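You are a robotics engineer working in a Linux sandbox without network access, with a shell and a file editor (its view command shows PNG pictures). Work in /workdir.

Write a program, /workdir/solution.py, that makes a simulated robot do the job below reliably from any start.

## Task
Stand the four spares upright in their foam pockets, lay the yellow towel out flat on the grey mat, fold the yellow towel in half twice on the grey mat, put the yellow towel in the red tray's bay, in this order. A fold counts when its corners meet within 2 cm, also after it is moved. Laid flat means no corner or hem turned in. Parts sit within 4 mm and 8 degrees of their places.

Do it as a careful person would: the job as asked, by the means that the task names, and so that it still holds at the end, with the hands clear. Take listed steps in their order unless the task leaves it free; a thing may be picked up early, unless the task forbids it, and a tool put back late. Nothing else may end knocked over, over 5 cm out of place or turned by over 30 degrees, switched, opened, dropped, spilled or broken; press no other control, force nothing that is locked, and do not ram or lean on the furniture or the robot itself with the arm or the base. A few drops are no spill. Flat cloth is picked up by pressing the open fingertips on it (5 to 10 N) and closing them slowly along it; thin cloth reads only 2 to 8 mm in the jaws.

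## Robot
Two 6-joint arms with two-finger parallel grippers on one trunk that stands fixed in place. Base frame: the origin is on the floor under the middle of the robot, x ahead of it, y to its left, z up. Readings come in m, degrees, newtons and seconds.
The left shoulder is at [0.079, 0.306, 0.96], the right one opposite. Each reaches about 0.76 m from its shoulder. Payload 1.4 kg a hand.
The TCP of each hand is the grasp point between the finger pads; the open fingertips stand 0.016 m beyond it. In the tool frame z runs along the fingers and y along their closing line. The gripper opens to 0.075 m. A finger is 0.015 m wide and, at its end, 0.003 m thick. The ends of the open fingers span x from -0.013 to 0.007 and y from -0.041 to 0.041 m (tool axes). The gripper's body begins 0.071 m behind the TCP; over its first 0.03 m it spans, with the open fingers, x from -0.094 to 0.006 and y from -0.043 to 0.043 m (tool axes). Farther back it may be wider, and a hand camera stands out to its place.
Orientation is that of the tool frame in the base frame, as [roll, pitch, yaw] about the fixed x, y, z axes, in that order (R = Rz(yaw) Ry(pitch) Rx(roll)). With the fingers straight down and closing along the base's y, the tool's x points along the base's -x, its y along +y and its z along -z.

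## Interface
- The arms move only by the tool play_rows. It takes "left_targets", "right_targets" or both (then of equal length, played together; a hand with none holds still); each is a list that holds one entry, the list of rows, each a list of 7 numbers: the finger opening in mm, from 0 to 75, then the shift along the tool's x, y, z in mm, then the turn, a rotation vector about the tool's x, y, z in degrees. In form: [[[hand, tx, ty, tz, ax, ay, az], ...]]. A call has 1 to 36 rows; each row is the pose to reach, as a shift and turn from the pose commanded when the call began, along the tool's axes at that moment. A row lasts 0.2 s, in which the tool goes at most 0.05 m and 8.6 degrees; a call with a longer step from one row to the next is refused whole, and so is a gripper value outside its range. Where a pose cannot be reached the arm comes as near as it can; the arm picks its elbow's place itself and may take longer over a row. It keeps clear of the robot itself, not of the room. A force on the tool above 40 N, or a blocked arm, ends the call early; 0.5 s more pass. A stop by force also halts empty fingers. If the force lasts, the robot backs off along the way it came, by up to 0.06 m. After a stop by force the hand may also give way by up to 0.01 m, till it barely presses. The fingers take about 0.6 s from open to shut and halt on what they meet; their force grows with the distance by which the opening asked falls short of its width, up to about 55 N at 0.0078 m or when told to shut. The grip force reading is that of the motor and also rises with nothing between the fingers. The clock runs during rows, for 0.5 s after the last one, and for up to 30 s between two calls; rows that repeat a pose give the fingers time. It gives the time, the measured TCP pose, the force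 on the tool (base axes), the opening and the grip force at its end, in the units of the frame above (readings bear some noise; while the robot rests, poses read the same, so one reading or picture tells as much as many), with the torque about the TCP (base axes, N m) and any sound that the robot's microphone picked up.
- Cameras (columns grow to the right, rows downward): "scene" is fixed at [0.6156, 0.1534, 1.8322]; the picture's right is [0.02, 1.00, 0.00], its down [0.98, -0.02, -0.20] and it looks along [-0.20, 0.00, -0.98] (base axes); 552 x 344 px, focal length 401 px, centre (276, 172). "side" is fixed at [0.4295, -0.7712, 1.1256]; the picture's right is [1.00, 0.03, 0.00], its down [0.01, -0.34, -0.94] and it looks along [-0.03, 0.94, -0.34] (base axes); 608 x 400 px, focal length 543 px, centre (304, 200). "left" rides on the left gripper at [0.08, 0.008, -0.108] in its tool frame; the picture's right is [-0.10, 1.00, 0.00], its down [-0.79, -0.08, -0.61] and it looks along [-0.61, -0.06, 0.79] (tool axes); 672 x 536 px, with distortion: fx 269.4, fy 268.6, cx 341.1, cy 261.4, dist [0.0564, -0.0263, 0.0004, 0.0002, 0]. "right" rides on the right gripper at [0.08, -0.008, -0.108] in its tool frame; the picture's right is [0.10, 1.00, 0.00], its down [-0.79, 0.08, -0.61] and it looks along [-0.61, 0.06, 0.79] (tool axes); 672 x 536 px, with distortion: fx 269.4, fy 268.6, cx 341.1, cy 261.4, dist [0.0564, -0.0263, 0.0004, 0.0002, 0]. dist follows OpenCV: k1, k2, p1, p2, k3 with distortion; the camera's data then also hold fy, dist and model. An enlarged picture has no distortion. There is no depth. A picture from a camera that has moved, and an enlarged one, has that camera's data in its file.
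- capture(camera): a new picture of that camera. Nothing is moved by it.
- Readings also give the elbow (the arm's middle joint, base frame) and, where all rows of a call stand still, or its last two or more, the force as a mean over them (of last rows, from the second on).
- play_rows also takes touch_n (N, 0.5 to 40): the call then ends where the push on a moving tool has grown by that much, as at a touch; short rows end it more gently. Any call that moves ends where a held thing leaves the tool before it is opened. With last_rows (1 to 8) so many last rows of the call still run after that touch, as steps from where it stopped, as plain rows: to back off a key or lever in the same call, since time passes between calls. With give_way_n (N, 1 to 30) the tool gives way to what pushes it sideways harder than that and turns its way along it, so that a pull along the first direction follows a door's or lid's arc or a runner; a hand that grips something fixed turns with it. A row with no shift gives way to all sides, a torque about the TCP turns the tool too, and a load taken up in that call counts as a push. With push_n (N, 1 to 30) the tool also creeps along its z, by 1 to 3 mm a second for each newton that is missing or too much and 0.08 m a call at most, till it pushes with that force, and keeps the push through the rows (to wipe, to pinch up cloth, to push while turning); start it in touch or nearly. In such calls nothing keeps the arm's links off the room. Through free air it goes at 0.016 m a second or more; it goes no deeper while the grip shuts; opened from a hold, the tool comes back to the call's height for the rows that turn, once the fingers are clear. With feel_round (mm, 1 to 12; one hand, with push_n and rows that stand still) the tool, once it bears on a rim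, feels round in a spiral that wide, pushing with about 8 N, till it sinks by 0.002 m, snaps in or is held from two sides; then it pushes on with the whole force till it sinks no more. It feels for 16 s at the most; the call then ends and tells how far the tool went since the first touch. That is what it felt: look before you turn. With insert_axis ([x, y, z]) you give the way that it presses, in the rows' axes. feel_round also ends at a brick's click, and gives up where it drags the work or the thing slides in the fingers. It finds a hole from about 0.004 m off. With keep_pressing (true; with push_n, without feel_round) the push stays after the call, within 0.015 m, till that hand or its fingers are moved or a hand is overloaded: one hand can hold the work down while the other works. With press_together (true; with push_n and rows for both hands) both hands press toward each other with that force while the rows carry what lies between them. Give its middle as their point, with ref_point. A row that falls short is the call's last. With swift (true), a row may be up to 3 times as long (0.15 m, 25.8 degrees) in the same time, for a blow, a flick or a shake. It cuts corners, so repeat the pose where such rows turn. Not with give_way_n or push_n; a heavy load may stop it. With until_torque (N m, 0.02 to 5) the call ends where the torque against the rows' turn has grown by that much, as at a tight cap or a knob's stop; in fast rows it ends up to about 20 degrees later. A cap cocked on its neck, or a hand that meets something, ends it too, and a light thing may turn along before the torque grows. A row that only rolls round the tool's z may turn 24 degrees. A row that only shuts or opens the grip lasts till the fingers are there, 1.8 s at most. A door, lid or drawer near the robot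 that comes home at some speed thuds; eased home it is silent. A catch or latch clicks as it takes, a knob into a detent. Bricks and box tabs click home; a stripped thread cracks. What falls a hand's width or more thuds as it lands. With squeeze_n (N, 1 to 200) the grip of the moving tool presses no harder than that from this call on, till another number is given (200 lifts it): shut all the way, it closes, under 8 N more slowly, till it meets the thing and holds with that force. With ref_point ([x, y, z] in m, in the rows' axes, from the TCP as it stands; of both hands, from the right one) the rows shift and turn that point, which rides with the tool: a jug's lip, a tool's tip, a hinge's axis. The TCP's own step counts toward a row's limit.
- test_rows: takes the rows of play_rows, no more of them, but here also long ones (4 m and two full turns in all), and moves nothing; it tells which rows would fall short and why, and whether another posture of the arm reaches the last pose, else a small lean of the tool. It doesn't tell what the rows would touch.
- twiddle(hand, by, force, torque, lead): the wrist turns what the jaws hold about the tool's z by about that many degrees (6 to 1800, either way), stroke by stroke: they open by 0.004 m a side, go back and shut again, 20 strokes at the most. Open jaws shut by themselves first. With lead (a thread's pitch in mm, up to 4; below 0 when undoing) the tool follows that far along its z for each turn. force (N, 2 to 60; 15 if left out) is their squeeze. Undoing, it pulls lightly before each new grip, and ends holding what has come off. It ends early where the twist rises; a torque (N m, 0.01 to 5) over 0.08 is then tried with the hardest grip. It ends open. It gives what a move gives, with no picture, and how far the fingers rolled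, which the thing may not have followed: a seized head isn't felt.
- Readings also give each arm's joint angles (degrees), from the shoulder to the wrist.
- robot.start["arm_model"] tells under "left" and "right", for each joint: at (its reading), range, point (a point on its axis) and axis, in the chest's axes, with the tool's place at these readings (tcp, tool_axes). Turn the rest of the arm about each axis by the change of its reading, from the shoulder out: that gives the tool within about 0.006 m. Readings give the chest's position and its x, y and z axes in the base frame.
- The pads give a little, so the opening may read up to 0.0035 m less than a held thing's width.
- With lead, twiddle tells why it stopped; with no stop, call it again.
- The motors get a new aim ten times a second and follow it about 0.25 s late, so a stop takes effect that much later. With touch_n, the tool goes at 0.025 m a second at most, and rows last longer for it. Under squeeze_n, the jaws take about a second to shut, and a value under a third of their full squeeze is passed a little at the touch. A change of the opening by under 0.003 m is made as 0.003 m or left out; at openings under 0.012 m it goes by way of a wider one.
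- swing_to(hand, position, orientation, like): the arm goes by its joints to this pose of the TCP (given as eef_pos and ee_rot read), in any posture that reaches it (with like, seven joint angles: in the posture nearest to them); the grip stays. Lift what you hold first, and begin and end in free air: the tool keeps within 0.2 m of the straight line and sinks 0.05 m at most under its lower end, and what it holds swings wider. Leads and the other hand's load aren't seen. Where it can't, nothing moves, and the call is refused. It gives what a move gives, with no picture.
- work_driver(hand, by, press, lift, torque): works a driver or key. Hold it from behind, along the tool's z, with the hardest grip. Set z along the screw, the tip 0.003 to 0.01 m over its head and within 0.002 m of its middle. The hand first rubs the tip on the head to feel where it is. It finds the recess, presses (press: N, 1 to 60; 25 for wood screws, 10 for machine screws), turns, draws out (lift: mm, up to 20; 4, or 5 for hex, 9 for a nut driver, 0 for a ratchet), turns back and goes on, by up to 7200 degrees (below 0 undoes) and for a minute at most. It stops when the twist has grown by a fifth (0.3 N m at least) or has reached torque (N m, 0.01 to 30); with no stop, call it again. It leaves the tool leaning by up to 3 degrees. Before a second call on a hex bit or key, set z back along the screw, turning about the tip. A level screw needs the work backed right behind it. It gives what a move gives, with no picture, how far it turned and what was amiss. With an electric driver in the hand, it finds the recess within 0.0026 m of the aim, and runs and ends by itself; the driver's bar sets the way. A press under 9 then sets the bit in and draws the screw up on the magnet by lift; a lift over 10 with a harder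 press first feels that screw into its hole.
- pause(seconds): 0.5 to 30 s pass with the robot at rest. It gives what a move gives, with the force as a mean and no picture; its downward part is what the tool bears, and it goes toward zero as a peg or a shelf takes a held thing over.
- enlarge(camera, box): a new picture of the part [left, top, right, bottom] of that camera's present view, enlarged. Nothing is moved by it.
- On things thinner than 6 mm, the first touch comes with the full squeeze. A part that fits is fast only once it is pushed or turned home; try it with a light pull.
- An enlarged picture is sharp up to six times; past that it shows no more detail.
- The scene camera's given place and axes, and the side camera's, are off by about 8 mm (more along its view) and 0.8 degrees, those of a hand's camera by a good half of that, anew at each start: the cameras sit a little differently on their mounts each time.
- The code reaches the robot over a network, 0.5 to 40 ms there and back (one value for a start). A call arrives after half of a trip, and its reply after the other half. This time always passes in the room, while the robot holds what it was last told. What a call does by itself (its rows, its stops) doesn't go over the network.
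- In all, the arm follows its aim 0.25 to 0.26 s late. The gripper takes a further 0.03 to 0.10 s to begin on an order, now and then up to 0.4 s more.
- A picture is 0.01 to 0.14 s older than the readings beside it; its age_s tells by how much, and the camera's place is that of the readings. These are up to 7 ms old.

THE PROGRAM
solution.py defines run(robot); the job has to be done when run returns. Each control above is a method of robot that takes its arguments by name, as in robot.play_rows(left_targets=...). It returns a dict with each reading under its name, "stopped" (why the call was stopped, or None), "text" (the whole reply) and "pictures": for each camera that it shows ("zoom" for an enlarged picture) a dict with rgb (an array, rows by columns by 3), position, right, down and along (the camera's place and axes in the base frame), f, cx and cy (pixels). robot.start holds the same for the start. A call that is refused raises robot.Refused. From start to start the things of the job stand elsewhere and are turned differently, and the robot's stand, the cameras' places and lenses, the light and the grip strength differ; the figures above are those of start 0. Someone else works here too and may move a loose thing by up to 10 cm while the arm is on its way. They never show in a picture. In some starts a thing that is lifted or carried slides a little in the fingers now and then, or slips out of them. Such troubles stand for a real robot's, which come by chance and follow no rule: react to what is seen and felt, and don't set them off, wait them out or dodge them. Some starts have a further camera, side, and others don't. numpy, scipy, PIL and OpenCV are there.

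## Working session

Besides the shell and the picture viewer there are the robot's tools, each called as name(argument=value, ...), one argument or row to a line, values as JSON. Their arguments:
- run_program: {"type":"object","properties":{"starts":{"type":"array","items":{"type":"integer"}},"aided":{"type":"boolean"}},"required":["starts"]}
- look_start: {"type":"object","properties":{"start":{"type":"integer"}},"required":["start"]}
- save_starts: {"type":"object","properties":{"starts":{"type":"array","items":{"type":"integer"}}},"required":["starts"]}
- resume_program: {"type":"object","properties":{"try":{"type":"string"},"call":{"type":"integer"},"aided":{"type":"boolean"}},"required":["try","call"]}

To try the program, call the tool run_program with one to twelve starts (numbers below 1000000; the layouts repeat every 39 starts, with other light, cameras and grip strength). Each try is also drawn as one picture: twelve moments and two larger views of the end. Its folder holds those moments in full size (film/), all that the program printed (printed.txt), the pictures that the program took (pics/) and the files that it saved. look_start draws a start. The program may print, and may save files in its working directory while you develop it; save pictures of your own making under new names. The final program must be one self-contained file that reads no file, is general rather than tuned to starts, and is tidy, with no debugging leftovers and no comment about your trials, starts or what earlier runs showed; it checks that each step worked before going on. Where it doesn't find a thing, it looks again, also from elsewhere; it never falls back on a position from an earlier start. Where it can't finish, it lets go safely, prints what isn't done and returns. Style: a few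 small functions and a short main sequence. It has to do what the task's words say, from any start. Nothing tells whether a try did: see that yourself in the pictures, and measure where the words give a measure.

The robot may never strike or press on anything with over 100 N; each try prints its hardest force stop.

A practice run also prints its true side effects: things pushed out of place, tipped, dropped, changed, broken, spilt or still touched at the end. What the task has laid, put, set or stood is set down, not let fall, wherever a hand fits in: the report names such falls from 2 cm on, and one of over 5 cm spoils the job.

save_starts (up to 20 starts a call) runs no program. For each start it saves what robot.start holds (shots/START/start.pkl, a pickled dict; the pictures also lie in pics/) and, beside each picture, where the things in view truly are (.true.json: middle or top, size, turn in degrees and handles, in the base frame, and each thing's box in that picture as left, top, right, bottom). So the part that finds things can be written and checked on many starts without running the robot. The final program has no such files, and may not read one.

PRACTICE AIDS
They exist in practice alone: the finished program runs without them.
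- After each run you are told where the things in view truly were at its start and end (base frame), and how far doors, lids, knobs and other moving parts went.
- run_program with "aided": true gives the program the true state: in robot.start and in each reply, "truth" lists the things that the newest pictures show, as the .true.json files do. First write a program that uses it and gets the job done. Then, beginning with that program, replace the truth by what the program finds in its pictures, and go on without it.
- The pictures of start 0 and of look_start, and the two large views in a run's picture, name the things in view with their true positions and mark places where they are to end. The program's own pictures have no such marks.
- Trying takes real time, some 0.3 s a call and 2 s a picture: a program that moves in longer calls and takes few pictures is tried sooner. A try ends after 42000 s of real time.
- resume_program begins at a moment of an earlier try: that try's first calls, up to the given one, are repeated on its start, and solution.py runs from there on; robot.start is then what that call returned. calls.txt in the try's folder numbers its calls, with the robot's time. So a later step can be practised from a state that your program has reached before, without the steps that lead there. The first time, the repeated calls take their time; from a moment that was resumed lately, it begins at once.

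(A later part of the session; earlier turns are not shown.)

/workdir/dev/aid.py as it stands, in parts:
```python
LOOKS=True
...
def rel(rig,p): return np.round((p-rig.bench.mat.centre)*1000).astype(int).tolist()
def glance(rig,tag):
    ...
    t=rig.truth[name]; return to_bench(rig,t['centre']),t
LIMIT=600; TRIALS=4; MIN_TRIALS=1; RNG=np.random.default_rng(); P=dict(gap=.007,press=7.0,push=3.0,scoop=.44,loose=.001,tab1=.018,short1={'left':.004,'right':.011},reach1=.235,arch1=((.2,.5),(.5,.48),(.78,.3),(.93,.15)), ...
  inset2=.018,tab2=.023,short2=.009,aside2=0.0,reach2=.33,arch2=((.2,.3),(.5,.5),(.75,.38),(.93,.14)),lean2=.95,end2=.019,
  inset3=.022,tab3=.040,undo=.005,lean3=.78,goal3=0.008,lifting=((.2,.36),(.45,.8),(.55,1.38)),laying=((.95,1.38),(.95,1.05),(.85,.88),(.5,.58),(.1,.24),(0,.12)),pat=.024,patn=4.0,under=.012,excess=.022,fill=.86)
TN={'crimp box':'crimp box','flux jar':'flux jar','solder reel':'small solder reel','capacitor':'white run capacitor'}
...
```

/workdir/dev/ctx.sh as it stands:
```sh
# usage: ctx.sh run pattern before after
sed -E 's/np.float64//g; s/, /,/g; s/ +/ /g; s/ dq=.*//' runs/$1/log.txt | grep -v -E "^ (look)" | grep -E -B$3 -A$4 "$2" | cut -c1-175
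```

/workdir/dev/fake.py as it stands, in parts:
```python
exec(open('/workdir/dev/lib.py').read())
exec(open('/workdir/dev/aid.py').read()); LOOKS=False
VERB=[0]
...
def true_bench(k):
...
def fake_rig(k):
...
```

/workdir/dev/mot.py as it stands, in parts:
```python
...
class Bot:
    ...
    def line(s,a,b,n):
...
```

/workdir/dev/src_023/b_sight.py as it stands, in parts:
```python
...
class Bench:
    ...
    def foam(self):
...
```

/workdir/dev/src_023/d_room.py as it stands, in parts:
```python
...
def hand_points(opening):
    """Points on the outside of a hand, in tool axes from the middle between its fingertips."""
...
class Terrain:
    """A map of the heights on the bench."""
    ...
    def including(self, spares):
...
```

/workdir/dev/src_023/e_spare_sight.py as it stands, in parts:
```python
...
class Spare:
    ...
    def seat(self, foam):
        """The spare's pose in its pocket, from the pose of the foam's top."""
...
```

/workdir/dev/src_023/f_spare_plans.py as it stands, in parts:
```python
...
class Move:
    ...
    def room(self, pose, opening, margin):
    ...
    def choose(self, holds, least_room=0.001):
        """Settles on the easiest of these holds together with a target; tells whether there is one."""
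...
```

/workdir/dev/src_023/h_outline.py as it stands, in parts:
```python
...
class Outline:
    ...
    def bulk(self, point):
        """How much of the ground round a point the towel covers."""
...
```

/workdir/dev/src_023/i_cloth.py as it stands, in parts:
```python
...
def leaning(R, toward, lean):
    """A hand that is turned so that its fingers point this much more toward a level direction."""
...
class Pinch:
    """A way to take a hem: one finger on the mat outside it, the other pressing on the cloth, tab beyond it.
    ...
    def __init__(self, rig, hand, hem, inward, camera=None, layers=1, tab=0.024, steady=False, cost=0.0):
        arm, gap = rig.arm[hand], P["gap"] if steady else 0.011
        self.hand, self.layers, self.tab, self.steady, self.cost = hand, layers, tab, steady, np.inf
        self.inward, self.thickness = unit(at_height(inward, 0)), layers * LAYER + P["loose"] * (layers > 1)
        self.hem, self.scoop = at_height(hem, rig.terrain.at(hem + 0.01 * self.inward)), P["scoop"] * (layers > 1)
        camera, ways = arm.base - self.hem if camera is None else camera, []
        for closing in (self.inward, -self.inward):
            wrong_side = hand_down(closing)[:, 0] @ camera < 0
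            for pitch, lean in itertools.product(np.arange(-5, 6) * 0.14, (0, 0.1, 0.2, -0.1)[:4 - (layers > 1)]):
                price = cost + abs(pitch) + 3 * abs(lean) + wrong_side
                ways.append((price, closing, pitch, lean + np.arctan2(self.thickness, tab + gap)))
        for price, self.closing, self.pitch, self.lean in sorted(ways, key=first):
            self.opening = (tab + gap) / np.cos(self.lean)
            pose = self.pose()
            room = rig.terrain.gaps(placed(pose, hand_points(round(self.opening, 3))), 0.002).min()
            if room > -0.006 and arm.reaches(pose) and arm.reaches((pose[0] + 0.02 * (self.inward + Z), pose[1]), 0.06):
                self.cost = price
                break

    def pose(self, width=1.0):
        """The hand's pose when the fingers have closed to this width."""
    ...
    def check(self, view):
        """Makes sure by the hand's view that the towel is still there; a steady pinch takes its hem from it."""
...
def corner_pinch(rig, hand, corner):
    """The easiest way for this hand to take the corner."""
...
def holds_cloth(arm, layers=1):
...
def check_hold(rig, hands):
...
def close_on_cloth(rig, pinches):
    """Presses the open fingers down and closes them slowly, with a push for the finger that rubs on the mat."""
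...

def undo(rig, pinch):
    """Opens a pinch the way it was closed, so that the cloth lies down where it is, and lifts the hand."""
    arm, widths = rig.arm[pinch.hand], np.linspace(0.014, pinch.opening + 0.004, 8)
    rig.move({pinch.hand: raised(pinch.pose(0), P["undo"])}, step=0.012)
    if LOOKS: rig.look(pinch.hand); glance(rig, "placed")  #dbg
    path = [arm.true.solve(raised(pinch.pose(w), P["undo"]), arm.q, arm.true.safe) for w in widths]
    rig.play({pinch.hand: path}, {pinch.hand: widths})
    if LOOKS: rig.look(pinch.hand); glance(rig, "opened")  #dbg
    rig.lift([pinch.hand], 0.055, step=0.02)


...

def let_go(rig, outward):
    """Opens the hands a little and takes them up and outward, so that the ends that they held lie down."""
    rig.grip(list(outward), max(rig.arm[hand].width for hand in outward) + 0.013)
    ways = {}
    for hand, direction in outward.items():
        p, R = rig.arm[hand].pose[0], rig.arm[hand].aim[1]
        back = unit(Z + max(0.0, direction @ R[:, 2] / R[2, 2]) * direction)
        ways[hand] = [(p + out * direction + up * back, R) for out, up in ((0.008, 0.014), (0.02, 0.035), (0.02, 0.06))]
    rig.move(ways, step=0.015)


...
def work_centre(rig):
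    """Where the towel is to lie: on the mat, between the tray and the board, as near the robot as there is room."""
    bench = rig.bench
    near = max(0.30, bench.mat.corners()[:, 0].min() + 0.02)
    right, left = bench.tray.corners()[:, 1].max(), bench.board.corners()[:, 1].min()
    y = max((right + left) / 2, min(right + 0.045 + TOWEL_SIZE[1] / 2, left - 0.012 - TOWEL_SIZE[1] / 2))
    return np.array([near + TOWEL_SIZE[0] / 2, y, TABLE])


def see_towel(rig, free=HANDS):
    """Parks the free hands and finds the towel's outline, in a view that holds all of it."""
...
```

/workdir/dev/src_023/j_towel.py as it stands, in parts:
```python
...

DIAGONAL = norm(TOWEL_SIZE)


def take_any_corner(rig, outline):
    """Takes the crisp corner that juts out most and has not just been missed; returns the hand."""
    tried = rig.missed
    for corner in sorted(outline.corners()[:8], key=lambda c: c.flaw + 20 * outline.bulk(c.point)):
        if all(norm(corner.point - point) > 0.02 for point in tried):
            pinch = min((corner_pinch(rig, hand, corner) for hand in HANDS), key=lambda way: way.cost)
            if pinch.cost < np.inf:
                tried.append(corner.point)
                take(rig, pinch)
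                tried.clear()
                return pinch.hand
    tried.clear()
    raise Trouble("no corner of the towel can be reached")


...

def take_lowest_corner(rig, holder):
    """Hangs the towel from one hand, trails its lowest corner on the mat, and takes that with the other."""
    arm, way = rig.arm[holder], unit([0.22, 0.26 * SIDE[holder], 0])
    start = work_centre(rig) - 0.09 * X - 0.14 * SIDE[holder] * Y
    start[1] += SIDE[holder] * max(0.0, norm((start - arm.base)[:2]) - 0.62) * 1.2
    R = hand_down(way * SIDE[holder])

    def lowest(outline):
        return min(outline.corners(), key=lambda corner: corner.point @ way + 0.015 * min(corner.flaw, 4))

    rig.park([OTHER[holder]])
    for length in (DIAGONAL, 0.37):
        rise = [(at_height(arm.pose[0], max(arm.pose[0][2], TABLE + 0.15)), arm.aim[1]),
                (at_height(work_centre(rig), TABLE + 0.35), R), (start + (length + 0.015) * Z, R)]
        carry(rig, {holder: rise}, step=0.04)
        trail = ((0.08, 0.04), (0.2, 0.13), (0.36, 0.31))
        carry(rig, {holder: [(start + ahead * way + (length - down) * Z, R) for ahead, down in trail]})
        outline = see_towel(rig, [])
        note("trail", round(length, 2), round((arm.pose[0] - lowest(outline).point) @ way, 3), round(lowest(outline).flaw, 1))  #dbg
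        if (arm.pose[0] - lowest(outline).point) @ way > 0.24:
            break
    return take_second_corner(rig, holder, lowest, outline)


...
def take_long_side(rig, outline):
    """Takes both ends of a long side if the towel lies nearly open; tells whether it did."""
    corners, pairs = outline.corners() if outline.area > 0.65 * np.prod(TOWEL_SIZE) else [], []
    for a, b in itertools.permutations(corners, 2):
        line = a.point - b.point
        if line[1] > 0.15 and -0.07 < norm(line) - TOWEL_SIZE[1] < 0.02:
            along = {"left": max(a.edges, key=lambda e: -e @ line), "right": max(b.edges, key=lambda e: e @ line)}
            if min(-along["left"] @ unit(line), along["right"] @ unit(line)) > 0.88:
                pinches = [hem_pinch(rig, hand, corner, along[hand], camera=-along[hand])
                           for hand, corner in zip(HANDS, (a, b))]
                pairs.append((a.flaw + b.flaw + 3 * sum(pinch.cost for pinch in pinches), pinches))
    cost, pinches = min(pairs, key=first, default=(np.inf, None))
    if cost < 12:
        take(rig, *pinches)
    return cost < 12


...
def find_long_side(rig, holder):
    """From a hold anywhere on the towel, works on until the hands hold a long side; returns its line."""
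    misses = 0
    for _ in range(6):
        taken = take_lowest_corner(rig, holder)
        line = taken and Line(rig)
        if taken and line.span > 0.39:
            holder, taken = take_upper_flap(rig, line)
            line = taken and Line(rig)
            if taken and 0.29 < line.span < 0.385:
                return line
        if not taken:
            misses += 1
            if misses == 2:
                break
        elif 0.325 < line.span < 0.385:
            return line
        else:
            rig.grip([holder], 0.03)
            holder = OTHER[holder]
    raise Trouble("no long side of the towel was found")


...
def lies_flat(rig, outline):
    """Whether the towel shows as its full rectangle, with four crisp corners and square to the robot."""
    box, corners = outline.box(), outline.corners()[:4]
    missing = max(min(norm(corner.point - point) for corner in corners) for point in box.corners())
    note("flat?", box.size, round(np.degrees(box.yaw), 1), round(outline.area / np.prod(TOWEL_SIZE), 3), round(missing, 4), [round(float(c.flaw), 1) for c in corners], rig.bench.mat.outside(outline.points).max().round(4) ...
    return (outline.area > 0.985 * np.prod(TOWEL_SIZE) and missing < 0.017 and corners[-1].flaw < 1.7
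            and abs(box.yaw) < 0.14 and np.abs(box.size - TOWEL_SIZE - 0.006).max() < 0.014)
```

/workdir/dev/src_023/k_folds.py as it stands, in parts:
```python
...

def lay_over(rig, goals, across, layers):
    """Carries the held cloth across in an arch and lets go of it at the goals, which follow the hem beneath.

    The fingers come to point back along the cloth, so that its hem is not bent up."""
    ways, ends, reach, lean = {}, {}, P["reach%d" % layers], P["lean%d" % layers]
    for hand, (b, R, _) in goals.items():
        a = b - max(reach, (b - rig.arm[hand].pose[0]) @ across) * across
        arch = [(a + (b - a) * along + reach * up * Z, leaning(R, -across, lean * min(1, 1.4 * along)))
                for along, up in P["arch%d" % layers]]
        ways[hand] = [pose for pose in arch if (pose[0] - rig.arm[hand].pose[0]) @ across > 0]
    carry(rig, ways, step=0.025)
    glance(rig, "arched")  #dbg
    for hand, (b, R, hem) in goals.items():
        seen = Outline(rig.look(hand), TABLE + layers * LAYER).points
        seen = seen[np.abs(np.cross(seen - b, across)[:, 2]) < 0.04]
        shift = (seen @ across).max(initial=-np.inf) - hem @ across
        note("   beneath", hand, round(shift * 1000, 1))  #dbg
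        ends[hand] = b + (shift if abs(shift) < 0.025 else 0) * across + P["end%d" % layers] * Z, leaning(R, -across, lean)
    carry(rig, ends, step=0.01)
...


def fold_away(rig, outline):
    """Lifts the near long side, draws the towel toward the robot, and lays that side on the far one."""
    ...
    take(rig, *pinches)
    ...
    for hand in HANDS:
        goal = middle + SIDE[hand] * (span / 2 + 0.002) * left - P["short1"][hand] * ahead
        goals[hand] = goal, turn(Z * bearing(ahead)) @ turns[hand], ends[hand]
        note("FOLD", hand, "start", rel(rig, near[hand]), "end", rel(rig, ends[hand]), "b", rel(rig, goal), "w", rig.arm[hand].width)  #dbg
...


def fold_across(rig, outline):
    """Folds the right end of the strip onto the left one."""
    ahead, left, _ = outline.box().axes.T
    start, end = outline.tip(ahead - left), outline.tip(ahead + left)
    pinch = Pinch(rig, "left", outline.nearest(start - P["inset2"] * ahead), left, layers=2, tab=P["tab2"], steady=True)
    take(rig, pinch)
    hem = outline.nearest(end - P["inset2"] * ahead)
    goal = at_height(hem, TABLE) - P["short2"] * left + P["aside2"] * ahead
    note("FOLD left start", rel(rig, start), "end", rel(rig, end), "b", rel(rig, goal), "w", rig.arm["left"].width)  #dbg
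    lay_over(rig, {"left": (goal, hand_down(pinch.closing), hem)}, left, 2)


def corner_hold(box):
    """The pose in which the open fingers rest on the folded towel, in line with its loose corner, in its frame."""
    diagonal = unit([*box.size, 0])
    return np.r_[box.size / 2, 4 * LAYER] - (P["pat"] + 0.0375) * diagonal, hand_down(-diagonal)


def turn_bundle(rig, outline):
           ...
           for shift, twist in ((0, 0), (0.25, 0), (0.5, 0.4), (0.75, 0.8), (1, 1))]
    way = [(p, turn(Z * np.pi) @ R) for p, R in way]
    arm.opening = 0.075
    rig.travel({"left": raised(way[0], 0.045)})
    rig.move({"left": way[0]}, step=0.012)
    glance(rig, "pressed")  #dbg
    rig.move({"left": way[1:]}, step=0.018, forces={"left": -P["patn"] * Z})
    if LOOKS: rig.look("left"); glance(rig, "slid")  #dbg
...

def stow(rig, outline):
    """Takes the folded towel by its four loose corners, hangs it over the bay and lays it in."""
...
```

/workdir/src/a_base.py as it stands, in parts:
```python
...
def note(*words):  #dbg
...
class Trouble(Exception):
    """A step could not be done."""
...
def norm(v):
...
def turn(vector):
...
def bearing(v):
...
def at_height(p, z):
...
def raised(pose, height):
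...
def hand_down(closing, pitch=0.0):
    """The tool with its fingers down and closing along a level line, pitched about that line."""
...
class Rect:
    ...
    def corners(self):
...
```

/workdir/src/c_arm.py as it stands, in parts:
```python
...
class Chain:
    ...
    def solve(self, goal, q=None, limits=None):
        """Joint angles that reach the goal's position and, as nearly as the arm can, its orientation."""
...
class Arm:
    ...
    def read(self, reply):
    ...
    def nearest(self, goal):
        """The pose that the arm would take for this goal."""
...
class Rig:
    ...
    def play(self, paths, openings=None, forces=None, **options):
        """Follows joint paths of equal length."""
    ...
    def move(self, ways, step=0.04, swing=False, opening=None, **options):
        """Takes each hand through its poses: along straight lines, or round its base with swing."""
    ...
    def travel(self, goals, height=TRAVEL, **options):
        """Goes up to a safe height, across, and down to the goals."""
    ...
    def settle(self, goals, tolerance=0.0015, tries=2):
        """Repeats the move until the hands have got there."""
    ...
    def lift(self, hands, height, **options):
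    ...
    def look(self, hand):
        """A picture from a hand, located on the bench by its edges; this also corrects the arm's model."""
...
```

```bash
cd /workdir; python - <<'E'
p='/workdir/src/i_cloth.py'; s=open(p).read()
old=s[s.index("def undo(rig, pinch):"):s.index("def let_go(")]
new='''def undo(rig, *pinches):
    """Opens pinches the way they were closed, so that the cloth lies down where it is, and lifts the hands."""
    rig.move({pinch.hand: raised(pinch.pose(0), P["undo"]) for pinch in pinches}, step=0.012)
    if LOOKS: rig.look(pinches[0].hand); glance(rig, "placed")  #dbg
    paths, openings = {}, {}
    for pinch in pinches:
        arm, openings[pinch.hand] = rig.arm[pinch.hand], np.linspace(0.014, pinch.opening + 0.004, 8)
        paths[pinch.hand] = [arm.true.solve(raised(pinch.pose(width), P["undo"]), arm.q, arm.true.safe)
                             for width in openings[pinch.hand]]
    rig.play(paths, openings)
    if LOOKS: rig.look(pinches[0].hand); glance(rig, "opened")  #dbg
    rig.lift(list(paths), 0.055, step=0.02)


def reach_for(rig, pinches):
    """Brings the open fingers down on the hems, and makes sure that nothing holds them up on the way."""
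    def above(height):
        return {pinch.hand: raised(pinch.pose(), height) for pinch in pinches}

    for pinch in pinches:
        rig.arm[pinch.hand].opening = pinch.opening
        note("pinch", pinch.hand, rel(rig, pinch.hem), pinch.inward, round(pinch.cost, 2), pinch.steady, pinch.tab, "pitch", round(np.degrees(pinch.pitch)), "lean", round(np.degrees(pinch.lean)))  #dbg
    rig.travel(above(0.06), squeeze_n=200)
    for pinch in pinches:
        pinch.check(rig.look(pinch.hand))
    for height, step in ((0.016, 0.02), (0.0, 0.007)):
        rig.move(above(height), step)
        rig.settle(above(height), 0.006 if height else 1, 1)
        if any(norm(rig.arm[hand].pose[0] - goal[0]) > 0.012 + (height == 0) * 0.006 for hand, goal in above(height).items()):
            rig.lift(list(above(0)), 0.04)
            raise Trouble("the hand did not get to the towel's hem")


def take(rig, *pinches):
    """Carries out pinches and lifts the cloth a little."""
    if any(pinch.cost == np.inf for pinch in pinches):
        raise Trouble("the towel's hem cannot be reached")
    reach_for(rig, pinches)
    if LOOKS and pinches[0].steady: [rig.look(p.hand) for p in pinches]  #dbg
    try:
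        close_on_cloth(rig, pinches)
        if LOOKS and pinches[0].steady: [rig.look(p.hand) for p in pinches]; glance(rig, "closed")  #dbg
        lifted = {p.hand: (rig.arm[p.hand].pose[0] + 0.03 * Z + 0.012 * p.inward, p.pose(0)[1]) for p in pinches}
        rig.move(lifted, step=0.015)
        note("   held", [(rig.arm[p.hand].width, rig.arm[p.hand].squeeze) for p in pinches])  #dbg
        if not all(holds_cloth(rig.arm[pinch.hand], pinch.layers) for pinch in pinches):
            raise Trouble("the pinch missed the towel or one of its layers")
    except Trouble:
        undo(rig, *pinches)
        raise


def carry(rig, ways, step=0.03):
    rig.move(ways, step)
    check_hold(rig, ways)


'''
s=s.replace(old,new)
s=s.replace("hand_points(round(self.opening, 3))), 0.002).min()","hand_points(round(self.opening, 3))), 0.005).min()")
open(p,'w').write(s)

p='/workdir/src/j_towel.py'; s=open(p).read()
old=s[s.index("def take_any_corner("):s.index("def take_lowest_corner(")]
new='''def misses(rig, point):
    """How often a pinch near this point has failed since the last good one."""
    return sum(norm(point - missed) < 0.025 for missed in rig.missed)


def try_pinches(rig, corner, *pinches):
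    rig.missed.append(corner.point)
    take(rig, *pinches)
    rig.missed.clear()


def take_any_corner(rig, outline):
    """Takes the crisp corner that juts out most and has been missed least; returns the hand."""
    def rank(corner):
        return misses(rig, corner.point), corner.flaw + 20 * outline.bulk(corner.point)

    for corner in sorted(outline.corners()[:8], key=rank):
        pinch = min((corner_pinch(rig, hand, corner) for hand in HANDS), key=lambda way: way.cost)
        if pinch.cost < np.inf:
            try_pinches(rig, corner, pinch)
            return pinch.hand
    raise Trouble("no corner of the towel can be reached")


def take_second_corner(rig, holder, choose, outline=None):
    """While one hand holds the towel, the other takes the corner that choose finds; tells whether it did."""
    for _ in range(2):
        corner = choose(outline or see_towel(rig, [OTHER[holder]]))
        if not corner or norm((corner.point - rig.arm[holder].pose[0])[:2]) < APART:
            break
        try:
            take(rig, corner_pinch(rig, OTHER[holder], corner))
            return True
        except Trouble as trouble:
            note("TROUBLE", trouble)  #dbg
            check_hold(rig, [holder])
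            outline = None
    note("TROUBLE no second corner")  #dbg
    return False


'''
s=s.replace(old,new)
s=s.replace("DIAGONAL = norm(TOWEL_SIZE)\n","DIAGONAL = norm(TOWEL_SIZE)\nAPART = 0.26  # the least distance at which the hands work together\n")
s=s.replace("@ way > 0.24:","@ way > APART:")
s=s.replace("        if line[1] > 0.15 and -0.07 < norm(line) - TOWEL_SIZE[1] < 0.02:","        if line[1] > 0.15 and -0.07 < norm(line) - TOWEL_SIZE[1] < 0.02 and misses(rig, a.point) < 2:")
s=s.replace("for pinch in pinches), pinches))\n    cost, pinches = min(pairs, key=first, default=(np.inf, None))\n    if cost < 12:\n        take(rig, *pinches)","for pinch in pinches), a, pinches))\n    cost, corner, pinches = min(pairs, key=first, default=(np.inf, None, None))\n    if cost < 12:\n        try_pinches(rig, corner, *pinches)")
s=s.replace("    misses = 0\n","    failures = 0\n").replace("            misses += 1\n            if misses == 2:","            failures += 1\n            if failures == 2:")
s=s.replace("outline.area > 0.985 * np.prod(TOWEL_SIZE) and missing < 0.017","outline.area > 0.99 * np.prod(TOWEL_SIZE) and missing < 0.014")
open(p,'w').write(s)
E
grep -n "def misses" -A3 src/j_towel.py; sed -E 's/np.float64//g; s/, /,/g; s/ +/ /g; s/ dq=.*//' runs/024_start12/log.txt | grep -v -E "^ (look)" | awk '/STEP fold_across/{f=1} f' | cut -c1-170 | head -70
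```

```text
9:def misses(rig, point):
10-    """How often a pinch near this point has failed since the last good one."""
11-    return sum(norm(point - missed) < 0.025 for missed in rig.missed)
12-
STEP fold_across 344.7
pinch left [21,-187,0] [0.0268 0.9996 0. ] 0.56 True 0.023 pitch 32 lean 13
 t=350.5 left p=[ 0.4032 -0.0436 0.8037] e=[-1.3 -3.9 1. ] r=[-0.6 0.1 -0.1] tilt=34 F=[ 0. -0.5 1.2] w=0.0304 g=0.0
 view 56 left
 hem 0.5 0.49
 t=351.9 left p=[ 0.4033 -0.0409 0.7692] e=[-1.2 -1.7 1.4] r=[-0.1 -0.1 -0.1] tilt=34 F=[ 0.2 -0.9 2.2] w=0.0304 g=0.0
 t=353.6 left p=[ 0.4024 -0.04 0.7442] e=[-2.1 -0.9 1.4] r=[ 0.1 -0. -0.3] tilt=34 F=[-1.6 0.8 4.5] w=0.0304 g=0.1
 view 57 left
STOP stopped in row 10 (left hand): the held thing left the tool; the commanded pose is now the measured one
 t=356.5 left p=[ 0.4027 -0.0406 0.7448] e=[ -2.1 -13.3 1.6] r=[-1.7 -0.2 -0.1] tilt=39 F=[ 1.1 -3.2 3.1] w=0.0147 g=0.1
 grip 362.0 [(0.0077,11.6)] None
 view 58 left
GLANCE closed 362.0 [[42,-185,20],[30,-182,9],[60,184,3],[61,181,10]] {'left': ([20,-180,11],0.0077)}
 t=363.6 left p=[ 0.4021 -0.0298 0.7713] e=[-1.5 -1. -4.4] r=[-0.8 0.3 0. ] tilt=39 F=[ 2.8 -6.1 -1.8] w=0.0034 g=58.0
 held [(0.0034,58.0)]
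FOLD left start [38,-187,3] end [56,187,3] b [38,180,0] w 0.0034
 t=369.0 left p=[0.4212 0.2956 0.7765] e=[ 0.3 0.4 -4.7] r=[-0.2 1.1 -0.1] tilt=55 F=[-3.9 -4.4 0.7] w=0.0024 g=57.9
GLANCE arched 369.0 [[68,157,37],[106,-33,3],[60,184,3],[61,181,10]] {'left': ([38,156,42],0.0024)}
 view 59 left
 beneath left -1.5
 t=370.8 left p=[0.4229 0.3157 0.7534] e=[ 1.4 -2.6 -0.6] r=[-0.9 1.2 0.1] tilt=55 F=[-3.9 -3.2 1.9] w=0.0024 g=57.8
 view 60 left
GLANCE placed 370.8 [[67,175,16],[110,-20,3],[58,191,3],[59,188,11]] {'left': ([39,176,19],0.0024)}
 lean [(55.0)]
 grip 372.0 [(0.0154,0.0)] None
 t=374.3 left p=[0.4192 0.3816 0.78 ] e=[-5.4 -2. -9.1] r=[-1.4 1.5 -0.2] tilt=53 F=[ 3.1 1.1 -1.5] w=0.0154 g=0.0
GLANCE let go 374.3 [[66,179,16],[111,-19,3],[57,191,3],[58,189,9]] {}
 t=379.1 left p=[0.1155 0.5149 0.9792] e=[ 2.9 1.3 -0.8] r=[ 0.4 0.2 -0.6] tilt=0 F=[ 0.2 0. -2.6] w=0.0154 g=0.1
 view 61 zoom
TOWEL 61 379.1 box [180. 271.] at [-2. 61.] yaw 12.8 area 0.341 TRUE [[66,179,16],[111,-19,3],[57,191,3],[58,189,9]] open 0.35 d01,12,23,30,02,13=[204,217,2,13,15,215]
 view 62 zoom
folded? [36.1 77. ] 0.712
folded? [ 39.1 -110. ] 0.712
flat? [0.1801 0.271 ] 12.8 0.341 0.0983 [0.5,1.2,1.6,2.0] -0.1168 [-0.0558 0.0462 0.003 ]
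STEP spread_towel 379.1
pinch left [108,-18,0] [-0.9527 0.304 0. ] 0.0 False 0.03 pitch 0 lean 4
 t=387.5 left p=[0.4829 0.125 0.7936] e=[ 0.3 0.6 -2.9] r=[-0.8 0.1 0.2] tilt=4 F=[ 0.4 -0.6 0.8] w=0.0414 g=0.0
 view 63 left
 hem -4.0 0.58
 t=388.9 left p=[0.4831 0.1246 0.7578] e=[ 0.5 0.3 -3.7] r=[-0.6 0.1 0.5] tilt=4 F=[1.6 0.4 0.2] w=0.0414 g=0.0
 t=390.6 left p=[0.4829 0.1237 0.7382] e=[ 0.3 -0.7 1.7] r=[-0.5 0.1 -0. ] tilt=4 F=[-0.4 0.6 2.4] w=0.0414 g=0.3
 t=394.4 left p=[0.4716 0.1271 0.7365] e=[-11. 2.7 1.5] r=[ 1.2 2.1 -0.3] tilt=7 F=[-0.3 0. 14. ] w=0.0054 g=14.2
 grip 395.1 [(0.0054,13.9)] None
 t=396.9 left p=[0.4631 0.1303 0.7588] e=[ 2.9 -0.6 -7.6] r=[-0.6 0. -0.1] tilt=4 F=[ 5.6 -2.4 -0.8] w=0.0045 g=7.8
 held [(0.0045,7.8)]
 t=403.0 left p=[0.3521 0.0185 1.2046] e=[ 4.6 4.7 -6.2] r=[ 0.1 1.2 -0.1] tilt=47 F=[ 0.3 0.8 -2.2] w=0.0042 g=7.4
 t=407.6 left p=[0.5811 0.2885 0.8785] e=[ 1.1 -0.2 -7.5] r=[-0.8 0.8 -0.1] tilt=13 F=[-8.2 -0.5 -1.4] w=0.0042 g=6.8
 view 64 zoom
TOWEL 64 407.6 box [166. 151.] at [106. -73.] yaw -9.5 area 0.167 TRUE [[99,150,3],[192,151,145],[57,58,3],[17,-95,5]] open 0.49 d01,12,23,30,02,13=[93,165,159,259,101,30
trail 0.46 0.316 1.5
pinch right [49,-139,0] [0.3049 0.9524 0. ] 0.0 False 0.03 pitch 0 lean 4
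 t=411.6 right p=[0.4365 0.0088 0.7994] e=[ 0.6 -0.6 2.9] r=[-0.2 -0.6 0.4] tilt=4 F=[-2.7 -2.1 1.4] w=0.0413 g=0.0
 view 65 right
 hem 1.0 0.48
 t=413.0 right p=[0.4358 0.0094 0.7605] e=[-0.1 0.1 -1. ] r=[-0.1 -0.2 0.3] tilt=4 F=[0.4 0.3 1.7] w=0.0413 g=0.0
 t=414.7 right p=[0.4369 0.011 0.7419] e=[1.1 1.6 5.4] r=[ 0.8 -0. -0.1] tilt=5 F=[-2.3 -2. 4.6] w=0.0413 g=0.1
 t=418.8 right p=[0.442 0.0209 0.7398] e=[ 6.1 11.5 4.8] r=[ 3. -1.2 -0.4] tilt=7 F=[-1.1 -0.7 13.5] w=0.0043 g=57.8
 grip 419.5 [(0.0043,57.8)] None
 t=421.3 right p=[0.4472 0.0298 0.7661] e=[ 1.5 -2.5 -3.8] r=[ 0.2 0.1 -0.4] tilt=4 F=[-6.5 -5.1 0.4] w=0.0042 g=58.3
 held [(0.0042,58.3)]
 t=425.4 left p=[0.2791 0.3048 1.0253] e=[-0.9 4.3 -4.7] r=[-0.5 0.6 -0.7] tilt=8 F=[ 2. -1.4 1.3] w=0.0042 g=7.1
 t=425.4 right p=[0.2792 0.007 1.0331] e=[-0.8 -0.1 3.2] r=[ 0.1 -0. -1.3] tilt=12 F=[ 0.3 -0.2 -2.8] w=0.0042 g=57.8
 t=426.2 left p=[0.2778 0.3145 1.0273] e=[-2.2 3. -2.6] r=[-0.7 0.8 0.5] tilt=8 F=[-0.5 -0.8 -2.3] w=0.0042 g=7.4
 t=426.2 right p=[ 0.2787 -0.0033 1.0309] e=[-1.3 0.5 1. ] r=[ 0. 0.1 -0.8] tilt=11 F=[2.9 4.4 3.1] w=0.0042 g=58.0
 t=426.9 left p=[0.2797 0.325 1.0298] e=[-0.3 2.5 -0.1] r=[-0.6 -0.2 0.3] tilt=9 F=[-0.4 -0.6 -2.5] w=0.0042 g=6.9
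 t=426.9 right p=[ 0.2837 -0.0122 1.0301] e=[3.7 2.7 0.1] r=[ 0.8 -0.4 -1. ] tilt=11 F=[3.6 3.5 2.7] w=0.0042 g=58.1
 t=428.0 left p=[0.2842 0.3364 1.0249] e=[ 4.2 2.9 -5.1] r=[-0.6 0.9 -0.2] tilt=8 F=[-2.8 -1.1 -2.7] w=0.0042 g=6.9
 t=428.0 right p=[ 0.2805 -0.0244 1.0308] e=[0.6 1.5 0.9] r=[ 0.3 -0.2 -0.7] tilt=10 F=[3.1 4.4 1.8] w=0.0042 g=57.4
 t=429.2 left p=[0.2803 0.3456 1.0291] e=[ 0.3 1.1 -0.9] r=[-0.7 0.6 -0.1] tilt=8 F=[-0.4 -1.6 -2.1] w=0.0042 g=7.8
 t=429.2 right p=[ 0.2784 -0.0365 1.0305] e=[-1.6 0.3 0.5] r=[ 0.2 0.1 -0.8] tilt=10 F=[2. 4.9 2.6] w=0.0042 g=58.3
```

```bash
cd /workdir; cat > dev/t42.py <<'E'
exec(open('/workdir/dev/fake.py').read())
for k in range(26):
    B,T=true_bench(k); M=B.mat.centre
    c=B.board.corners(); pts=np.vstack([np.linspace(a,b,40) for a,b in zip(c,np.roll(c,-1,0))])
    right=B.tray.corners()[:,1].max(); near=max(.30,M[0]-.205); sx=max(.24,M[0]-.27)+.055
    def left(a,b): 
        q=pts[(pts[:,0]>a)&(pts[:,0]<b)]; return q[:,1].min()-right if len(q) else 9
    print(k,M[:2],'board yaw %.0f'%np.degrees(B.board.yaw),'x',(c[:,0].min()-M[0]).round(3),(c[:,0].max()-M[0]).round(3),'all %.3f flat %.3f strip %.3f'%(left(0,2),left(near,near+.28),left(sx,sx+.15)),'strip x',round(sx-M[0],3),'tray',(B.tray.corners()[:,0].min()-M[0]).round(3))
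E
python dev/t42.py
```

```text
0 [0.54  0.185] board yaw 0 x -0.205 0.115 all 0.435 flat 0.435 strip 0.435 strip x -0.215 tray -0.205
1 [0.49  0.135] board yaw 2 x -0.207 0.117 all 0.441 flat 0.442 strip 0.442 strip x -0.195 tray -0.205
2 [0.49  0.235] board yaw 3 x -0.199 0.127 all 0.423 flat 0.423 strip 0.423 strip x -0.195 tray -0.205
3 [0.49  0.135] board yaw 1 x -0.21 0.112 all 0.444 flat 0.445 strip 0.445 strip x -0.195 tray -0.205
4 [0.49  0.135] board yaw 0 x -0.205 0.115 all 0.435 flat 0.435 strip 0.435 strip x -0.195 tray -0.205
5 [0.44  0.185] board yaw -1 x -0.21 0.112 all 0.423 flat 0.423 strip 0.425 strip x -0.145 tray -0.205
6 [0.44  0.185] board yaw 5 x -0.208 0.122 all 0.427 flat 0.432 strip 0.432 strip x -0.145 tray -0.205
7 [0.54  0.185] board yaw 5 x -0.21 0.12 all 0.409 flat 0.409 strip 0.409 strip x -0.215 tray -0.205
8 [0.49  0.135] board yaw 0 x -0.207 0.113 all 0.447 flat 0.447 strip 0.447 strip x -0.195 tray -0.205
9 [0.39  0.135] board yaw 1 x -0.212 0.11 all 0.441 flat 0.443 strip 0.443 strip x -0.095 tray -0.205
10 [0.54  0.135] board yaw 0 x -0.205 0.115 all 0.435 flat 0.435 strip 0.435 strip x -0.215 tray -0.205
11 [0.44  0.185] board yaw 1 x -0.187 0.135 all 0.445 flat 0.446 strip 0.446 strip x -0.145 tray -0.205
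12 [0.39  0.135] board yaw -1 x -0.188 0.134 all 0.429 flat 0.429 strip 0.431 strip x -0.095 tray -0.205
13 [0.54  0.085] board yaw 3 x -0.201 0.125 all 0.422 flat 0.422 strip 0.422 strip x -0.215 tray -0.205
14 [0.39  0.235] board yaw 2 x -0.183 0.141 all 0.427 flat 0.431 strip 0.431 strip x -0.095 tray -0.205
15 [0.54  0.185] board yaw 0 x -0.205 0.115 all 0.435 flat 0.435 strip 0.435 strip x -0.215 tray -0.205
16 [0.44  0.185] board yaw 2 x -0.208 0.116 all 0.436 flat 0.439 strip 0.439 strip x -0.145 tray -0.205
17 [0.54  0.085] board yaw 3 x -0.202 0.124 all 0.432 flat 0.432 strip 0.432 strip x -0.215 tray -0.205
18 [0.49  0.185] board yaw 0 x -0.205 0.115 all 0.435 flat 0.435 strip 0.435 strip x -0.195 tray -0.205
19 [0.39  0.135] board yaw 2 x -0.208 0.116 all 0.432 flat 0.436 strip 0.436 strip x -0.095 tray -0.205
20 [0.49  0.135] board yaw 0 x -0.213 0.107 all 0.438 flat 0.438 strip 0.438 strip x -0.195 tray -0.205
21 [0.49  0.185] board yaw 5 x -0.221 0.109 all 0.418 flat 0.420 strip 0.420 strip x -0.195 tray -0.205
22 [0.49  0.135] board yaw 0 x -0.205 0.115 all 0.435 flat 0.435 strip 0.435 strip x -0.195 tray -0.205
23 [0.49  0.135] board yaw 0 x -0.205 0.115 all 0.435 flat 0.435 strip 0.435 strip x -0.195 tray -0.205
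24 [0.44  0.185] board yaw 0 x -0.196 0.124 all 0.431 flat 0.431 strip 0.431 strip x -0.145 tray -0.205
25 [0.49  0.135] board yaw 0 x -0.205 0.115 all 0.451 flat 0.451 strip 0.451 strip x -0.195 tray -0.205
```

```bash
cd /workdir; cat > dev/t43.py <<'E'
exec(open('/workdir/dev/fake.py').read())
import sys
for k in (12,9,17,13,7,0,14):
    rig=fake_rig(k)
    for sp in rig.spares: sp.pose=sp.seat(rig.bench.foam.pose)
    rig.terrain=Terrain(rig.bench,rig.spares).including(rig.spares); M=rig.bench.mat.centre
    far=max(.24,M[0]-.27)+.197
    for inset in (.018,.045,.068):
        out=[]
        for gap in (.015,.02,.025,.03,.035,.04,.05):
            p=Pinch(rig,'left',np.array([far-inset,M[1]-.215+gap,TABLE]),Y,layers=2,tab=.03,steady=True)
            out.append('--' if p.cost==np.inf else f"{np.degrees(p.pitch):.0f}/{np.degrees(p.lean):.0f}{'' if p.closing[1]>0 else 'r'}")
        print(k,M[:2],inset,out)
E
python dev/t43.py
```

```text
12 [0.39  0.135] 0.018 ['--', '--', '--', '8/11', '8/11', '8/11', '8/11']
12 [0.39  0.135] 0.045 ['--', '--', '--', '8/11', '8/11', '0/11', '0/11']
12 [0.39  0.135] 0.068 ['--', '8/16', '--', '0/11', '0/11', '0/11', '0/11']
9 [0.39  0.135] 0.018 ['--', '--', '--', '8/11', '8/11', '8/11', '8/11']
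9 [0.39  0.135] 0.045 ['--', '--', '--', '8/11', '8/11', '0/11', '0/11']
9 [0.39  0.135] 0.068 ['--', '8/16', '--', '0/11', '0/11', '0/11', '0/11']
17 [0.54  0.085] 0.018 ['--', '--', '--', '32/11', '32/11', '24/11', '24/11']
17 [0.54  0.085] 0.045 ['--', '--', '--', '24/11', '24/11', '24/11', '16/11']
17 [0.54  0.085] 0.068 ['--', '--', '--', '24/11', '16/11', '16/11', '16/11']
13 [0.54  0.085] 0.018 ['--', '--', '--', '32/11', '32/11', '24/11', '24/11']
13 [0.54  0.085] 0.045 ['--', '--', '--', '24/11', '24/11', '24/11', '16/11']
13 [0.54  0.085] 0.068 ['--', '--', '--', '24/11', '16/11', '16/11', '16/11']
7 [0.54  0.185] 0.018 ['--', '--', '--', '8/11', '8/11', '8/11', '8/11']
7 [0.54  0.185] 0.045 ['--', '--', '--', '0/11', '0/11', '0/11', '0/11']
7 [0.54  0.185] 0.068 ['--', '--', '--', '0/11', '0/11', '0/11', '0/11']
0 [0.54  0.185] 0.018 ['--', '--', '--', '8/11', '8/11', '8/11', '8/11']
0 [0.54  0.185] 0.045 ['--', '--', '--', '0/11', '0/11', '0/11', '0/11']
0 [0.54  0.185] 0.068 ['--', '--', '--', '0/11', '0/11', '0/11', '0/11']
14 [0.39  0.235] 0.018 ['--', '0/16', '--', '0/11', '0/11', '0/11', '0/11']
14 [0.39  0.235] 0.045 ['--', '0/16', '--', '0/11', '0/11', '0/11', '0/11']
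14 [0.39  0.235] 0.068 ['--', '0/16', '--', '0/11', '0/11', '0/11', '0/11']
```

```bash
cd /workdir; python - <<'E'
p='/workdir/src/k_folds.py'; s=open(p).read()
old=s[s.index("def lay_over("):s.index("def fold_away(")]
new='''def lay_over(rig, goals, across, layers, swing=0 * Z):
    """Carries the held cloth across in an arch and lets go of it at the goals.

    The fingers come to point back along the cloth, so that its hem is not bent up."""
    ways, ends, reach, lean = {}, {}, P["reach%d" % layers], P["lean%d" % layers]
    for hand, (b, R) in goals.items():
        a = b - max(reach, (b - rig.arm[hand].pose[0]) @ across) * across
        arch = [(a + (b - a) * along + reach * up * Z + min(1, 2 * along) * swing, leaning(R, -across, lean * min(1, 1.4 * along)))
                for along, up in P["arch%d" % layers]]
        ways[hand] = [pose for pose in arch if (pose[0] - rig.arm[hand].pose[0]) @ across > 0]
        ends[hand] = b + P["end%d" % layers] * Z, leaning(R, -across, lean)
    carry(rig, ways, step=0.025)
    glance(rig, "arched")  #dbg
    for hand in goals:
        rig.look(hand)
    carry(rig, ends, step=0.01)
    rig.settle(ends, 0.004, 1)
    if LOOKS: [rig.look(hand) for hand in ends]; glance(rig, "placed"); note("   lean", [np.degrees(np.arcsin(-rig.arm[h].pose[1][:, 2] @ across)).round() for h in ends])  #dbg
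    let_go(rig, {hand: across for hand in ends})
    glance(rig, "let go")  #dbg


def slide(rig, way):
    """Presses the left hand's fingertips on the towel and slides it along."""
    rig.travel({"left": raised(way[0], 0.045)})
    rig.move({"left": way[0]}, step=0.012)
    glance(rig, "pressed")  #dbg
    rig.move({"left": way[1:]}, step=0.018, forces={"left": -P["patn"] * Z})
    if LOOKS: rig.look("left"); glance(rig, "slid")  #dbg
    rig.lift(["left"], 0.05, step=0.02)


'''
s=s.replace(old,new)
s=s.replace('''        goal = middle + SIDE[hand] * (span / 2 + 0.002) * left - P["short1"][hand] * ahead
        goals[hand] = goal, turn(Z * bearing(ahead)) @ turns[hand], ends[hand]''','''        goal = middle + (SIDE[hand] * (span / 2 + 0.002) + P["shear"]) * left - P["short1"][hand] * ahead
        goals[hand] = goal, turn(Z * bearing(ahead)) @ turns[hand]''')
old=s[s.index("def fold_across("):s.index("def corner_hold(")]
new='''def fold_across(rig, outline):
    """Folds the right end of the strip onto the left one, or first moves it away from the tray to make room."""
    ahead, left, _ = outline.box().axes.T
    start, end = (outline.nearest(outline.tip(ahead + side * left) - P["inset2"] * ahead) for side in (-1, 1))
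    pinch = Pinch(rig, "left", start, left, layers=2, tab=P["tab2"], steady=True)
    if pinch.cost == np.inf:
        pinch = Pinch(rig, "left", start + 0.025 * left, left, layers=2)
        (p, R), rig.arm["left"].opening = pinch.pose(), pinch.opening
        return slide(rig, [(p, R), (p + 0.018 * left, R)])
    take(rig, pinch)
    goal = at_height(end, TABLE) - P["short2"] * left + P["aside2"] * ahead
    note("FOLD left start", rel(rig, start), "end", rel(rig, end), "b", rel(rig, goal), "w", rig.arm["left"].width, "VARIANT", P["inset2"], P["swing2"], P["tab2"], P["aside2"])  #dbg
    lay_over(rig, {"left": (goal, hand_down(pinch.closing))}, left, 2, -P["swing2"] * ahead)


'''
s=s.replace(old,new)
old=s[s.index("    way = [(p, turn(Z * np.pi) @ R) for p, R in way]"):s.index("def stow(")]
new='''    arm.opening = 0.075
    slide(rig, [(p, turn(Z * np.pi) @ R) for p, R in way])


'''
s=s.replace(old,new)
open(p,'w').write(s)
p='/workdir/src/i_cloth.py'; s=open(p).read()
s=s.replace("min(right + 0.045 + TOWEL_SIZE[1] / 2,","min(right + 0.055 + TOWEL_SIZE[1] / 2,")
open(p,'w').write(s)
p='/workdir/dev/aid.py'; s=open(p).read()
s=s.replace("short1={'left':.004,'right':.011}","shear=.006,short1={'left':.001,'right':.008}").replace("inset2=.018,tab2=.023,short2=.009,aside2=0.0,","inset2=.045,tab2=.030,short2=.015,aside2=0.0,swing2=0.0,").replace("inset3=.022","inset3=.028")
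open(p,'w').write(s)
E
cat src/k_folds.py | sed -n 40,100p; python dev/t5.py 2 9 17 7 2>&1 | cut -c1-150 | head -60
```

```text
    near = {hand: outline.tip(SIDE[hand] * left - ahead) for hand in HANDS}
    pinches = [Pinch(rig, hand, outline.nearest(near[hand] - INSET * SIDE[hand] * left), ahead, SIDE[hand] * left,
                     tab=P["tab1"], steady=True) for hand in HANDS]
    take(rig, *pinches)
    span = norm(rig.arm["left"].pose[0] - rig.arm["right"].pose[0])
    drawn = np.array([max(0.24, rig.bench.mat.corners()[:, 0].min() - 0.045), work_centre(rig)[1], TABLE + 0.14])
    turns = {pinch.hand: hand_down(X * np.sign(pinch.closing[0])) for pinch in pinches}
    carry(rig, {hand: [(drawn + [out, SIDE[hand] * span / 2, 0], turns[hand]) for out in (0.07, 0)] for hand in HANDS},
          step=0.025)
    outline, goals = Outline(rig.overview(work_centre(rig) - 0.08 * X, 0.24)), {}
    glance(rig, "drawn")  #dbg
    ends = {hand: outline.tip(SIDE[hand] * Y + 1.5 * X) for hand in HANDS}
    if abs(norm(ends["left"] - ends["right"]) - TOWEL_SIZE[1] - 0.006) > 0.02:
        raise Trouble("the towel's far corners are not in view")
    left = unit(ends["left"] - ends["right"])
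    ahead, middle = np.cross(left, Z), at_height((ends["left"] + ends["right"]) / 2, TABLE)
    for hand in HANDS:
        goal = middle + (SIDE[hand] * (span / 2 + 0.002) + P["shear"]) * left - P["short1"][hand] * ahead
        goals[hand] = goal, turn(Z * bearing(ahead)) @ turns[hand]
        note("FOLD", hand, "start", rel(rig, near[hand]), "end", rel(rig, ends[hand]), "b", rel(rig, goal), "w", rig.arm[hand].width)  #dbg
    lay_over(rig, goals, ahead, 1)


def fold_across(rig, outline):
    """Folds the right end of the strip onto the left one, or first moves it away from the tray to make room."""
    ahead, left, _ = outline.box().axes.T
    start, end = (outline.nearest(outline.tip(ahead + side * left) - P["inset2"] * ahead) for side in (-1, 1))
    pinch = Pinch(rig, "left", start, left, layers=2, tab=P["tab2"], steady=True)
    if pinch.cost == np.inf:
        pinch = Pinch(rig, "left", start + 0.025 * left, left, layers=2)
        (p, R), rig.arm["left"].opening = pinch.pose(), pinch.opening
        return slide(rig, [(p, R), (p + 0.018 * left, R)])
    take(rig, pinch)
    goal = at_height(end, TABLE) - P["short2"] * left + P["aside2"] * ahead
    note("FOLD left start", rel(rig, start), "end", rel(rig, end), "b", rel(rig, goal), "w", rig.arm["left"].width, "VARIANT", P["inset2"], P["swing2"], P["tab2"], P["aside2"])  #dbg
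    lay_over(rig, {"left": (goal, hand_down(pinch.closing))}, left, 2, -P["swing2"] * ahead)


def corner_hold(box):
    """The pose in which the open fingers rest on the folded towel, in line with its loose corner, in its frame."""
    diagonal = unit([*box.size, 0])
    return np.r_[box.size / 2, 4 * LAYER] - (P["pat"] + 0.0375) * diagonal, hand_down(-diagonal)


def turn_bundle(rig, outline):
    """Presses on the folded towel and slides it round, so that the right hand reaches its loose corners."""
    arm, box, bench = rig.arm["left"], outline.box(), rig.bench
    goal = Rect([max(0.27, bench.mat.corners()[:, 0].min() + 0.015) + BUNDLE[1] / 2,
                 bench.tray.corners()[:, 1].max() + 0.04 + BUNDLE[0] / 2, TABLE], bench.bay.yaw + np.pi / 2, BUNDLE)
    way = [compose((at_height(box.centre + (goal.centre - box.centre) * shift, TABLE - 0.002),
                    turn(Z * (box.yaw + (goal.yaw - box.yaw) * twist))), corner_hold(box))
           for shift, twist in ((0, 0), (0.25, 0), (0.5, 0.4), (0.75, 0.8), (1, 1))]
    arm.opening = 0.075
    slide(rig, [(p, turn(Z * np.pi) @ R) for p, R in way])


def stow(rig, outline):
    """Takes the folded towel by its four loose corners, hangs it over the bay and lays it in."""
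    box, bay = outline.box(), rig.bench.bay
    ahead, left, _ = box.axes.T
    hem = outline.nearest(outline.tip(left - ahead) - P["inset3"] * left)
===== 9 [0.39  0.135] [0.4375 0.16   0.735 ]
TOWEL 0 3.5 box [280. 378.] at [47. 25.] yaw 1.1 area 1.040
pinch left [-96, 197, 0] [0.9998 0.02   0.    ] 0.0 True 0.018 pitch 0 lean 7
pinch right [-89, -153, 0] [0.9998 0.02   0.    ] 0.0 True 0.018 pitch 0 lean 7
FOLD left start [-96, 211, 3] end [46, 215, 3] b [45, 211, 0] w 0.008
FOLD right start [-89, -167, 3] end [54, -163, 3] b [45, -146, 0] w 0.008
   end tilt [array([-18.,   1.]), array([-7., 14.])]
TOWEL 0 35.5 box [140. 378.] at [-20.  25.] yaw 1.1 area 0.520
pinch left [10, -163, 0] [-0.02    0.9998  0.    ] 0.0 True 0.03 pitch 0 lean 11
  COLLIDES left [0.3949 0.0195 0.7254] -0.013
FOLD left start [10, -163, 3] end [2, 214, 3] b [3, 199, 0] w 0.008 VARIANT 0.045 0.0 0.03 0.0
   end tilt [array([  3., -53.]), array([-0.,  0.])]
TOWEL 0 63.2 box [140. 190.] at [-20. 119.] yaw 1.1 area 0.261
   end tilt [array([ 0., -0.]), array([-0.,  0.])]
TOWEL 0 82.1 box [190. 140.] at [ -23. -105.] yaw 1.1 area 0.261
pinch right [-119, -65, 0] [0.9998 0.02   0.    ] 0.0 True 0.04 pitch 0 lean 15
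   end tilt [array([ 0., -0.]), array([15.,  0.])]
time 112.9
===== 17 [0.54  0.085] [0.4725 0.1047 0.735 ]
TOWEL 0 3.3 box [280. 378.] at [-68.  20.] yaw 1.1 area 1.040
pinch left [-211, 192, 0] [0.9998 0.02   0.    ] 0.0 True 0.018 pitch 0 lean 7
pinch right [-204, -158, 0] [0.9998 0.02   0.    ] 0.0 True 0.018 pitch 0 lean 7
FOLD left start [-211, 206, 3] end [-74, 210, 3] b [-75, 204, 0] w 0.008
FOLD right start [-204, -172, 3] end [-66, -168, 3] b [-75, -150, 0] w 0.008
   end tilt [array([-13.,  -1.]), array([-6., 11.])]
TOWEL 0 35.1 box [140. 378.] at [-140.   20.] yaw 1.1 area 0.520
pinch left [-110, -169, 0] [-0.02    0.9998  0.    ] 0.42 True 0.03 pitch 24 lean 11
  COLLIDES left [ 0.4126 -0.0272  0.7212] -0.019
FOLD left start [-110, -169, 3] end [-118, 209, 3] b [-117, 194, 0] w 0.008 VARIANT 0.045 0.0 0.03 0.0
   end tilt [array([  1., -54.]), array([ 0., -0.])]
TOWEL 0 63.6 box [140. 190.] at [-140.  114.] yaw 1.1 area 0.261
   end tilt [array([-0.,  0.]), array([ 0., -0.])]
TOWEL 0 82.9 box [190. 140.] at [-113. -105.] yaw 1.1 area 0.261
pinch right [-209, -65, 0] [0.9998 0.02   0.    ] 0.0 True 0.04 pitch 0 lean 15
   end tilt [array([ 0., -0.]), array([15.,  0.])]
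time 113.7
===== 7 [0.54  0.185] [0.4725 0.1823 0.735 ]
TOWEL 0 3.9 box [280. 378.] at [-68.  -3.] yaw 1.1 area 1.040
pinch left [-211, 169, 0] [0.9998 0.02   0.    ] 0.0 True 0.018 pitch 0 lean 7
pinch right [-204, -180, 0] [0.9998 0.02   0.    ] 0.0 True 0.018 pitch 0 lean 7
  COLLIDES right [ 0.3423 -0.002   0.7262] -0.009
FOLD left start [-211, 183, 3] end [-74, 188, 3] b [-75, 184, 0] w 0.008
FOLD right start [-204, -194, 3] end [-66, -190, 3] b [-75, -175, 0] w 0.008
   end tilt [array([-14.,   2.]), array([-2., 18.])]
TOWEL 0 36.3 box [140. 378.] at [-140.   -3.] yaw 1.1 area 0.520
   end tilt [array([ 0., 11.]), array([-0.,  0.])]
TOWEL 0 51.6 box [140. 190.] at [-140.   91.] yaw 1.1 area 0.261
   end tilt [array([ 0., -0.]), array([-0.,  0.])]
TOWEL 0 69.7 box [190. 140.] at [-113. -105.] yaw 1.1 area 0.261
pinch right [-209, -65, 0] [0.9998 0.02   0.    ] 0.0 True 0.04 pitch 0 lean 15
  COLLIDES right [0.3673 0.1092 0.726 ] -0.012
   end tilt [array([ 0., -0.]), array([15.,  0.])]
time 101.5
```

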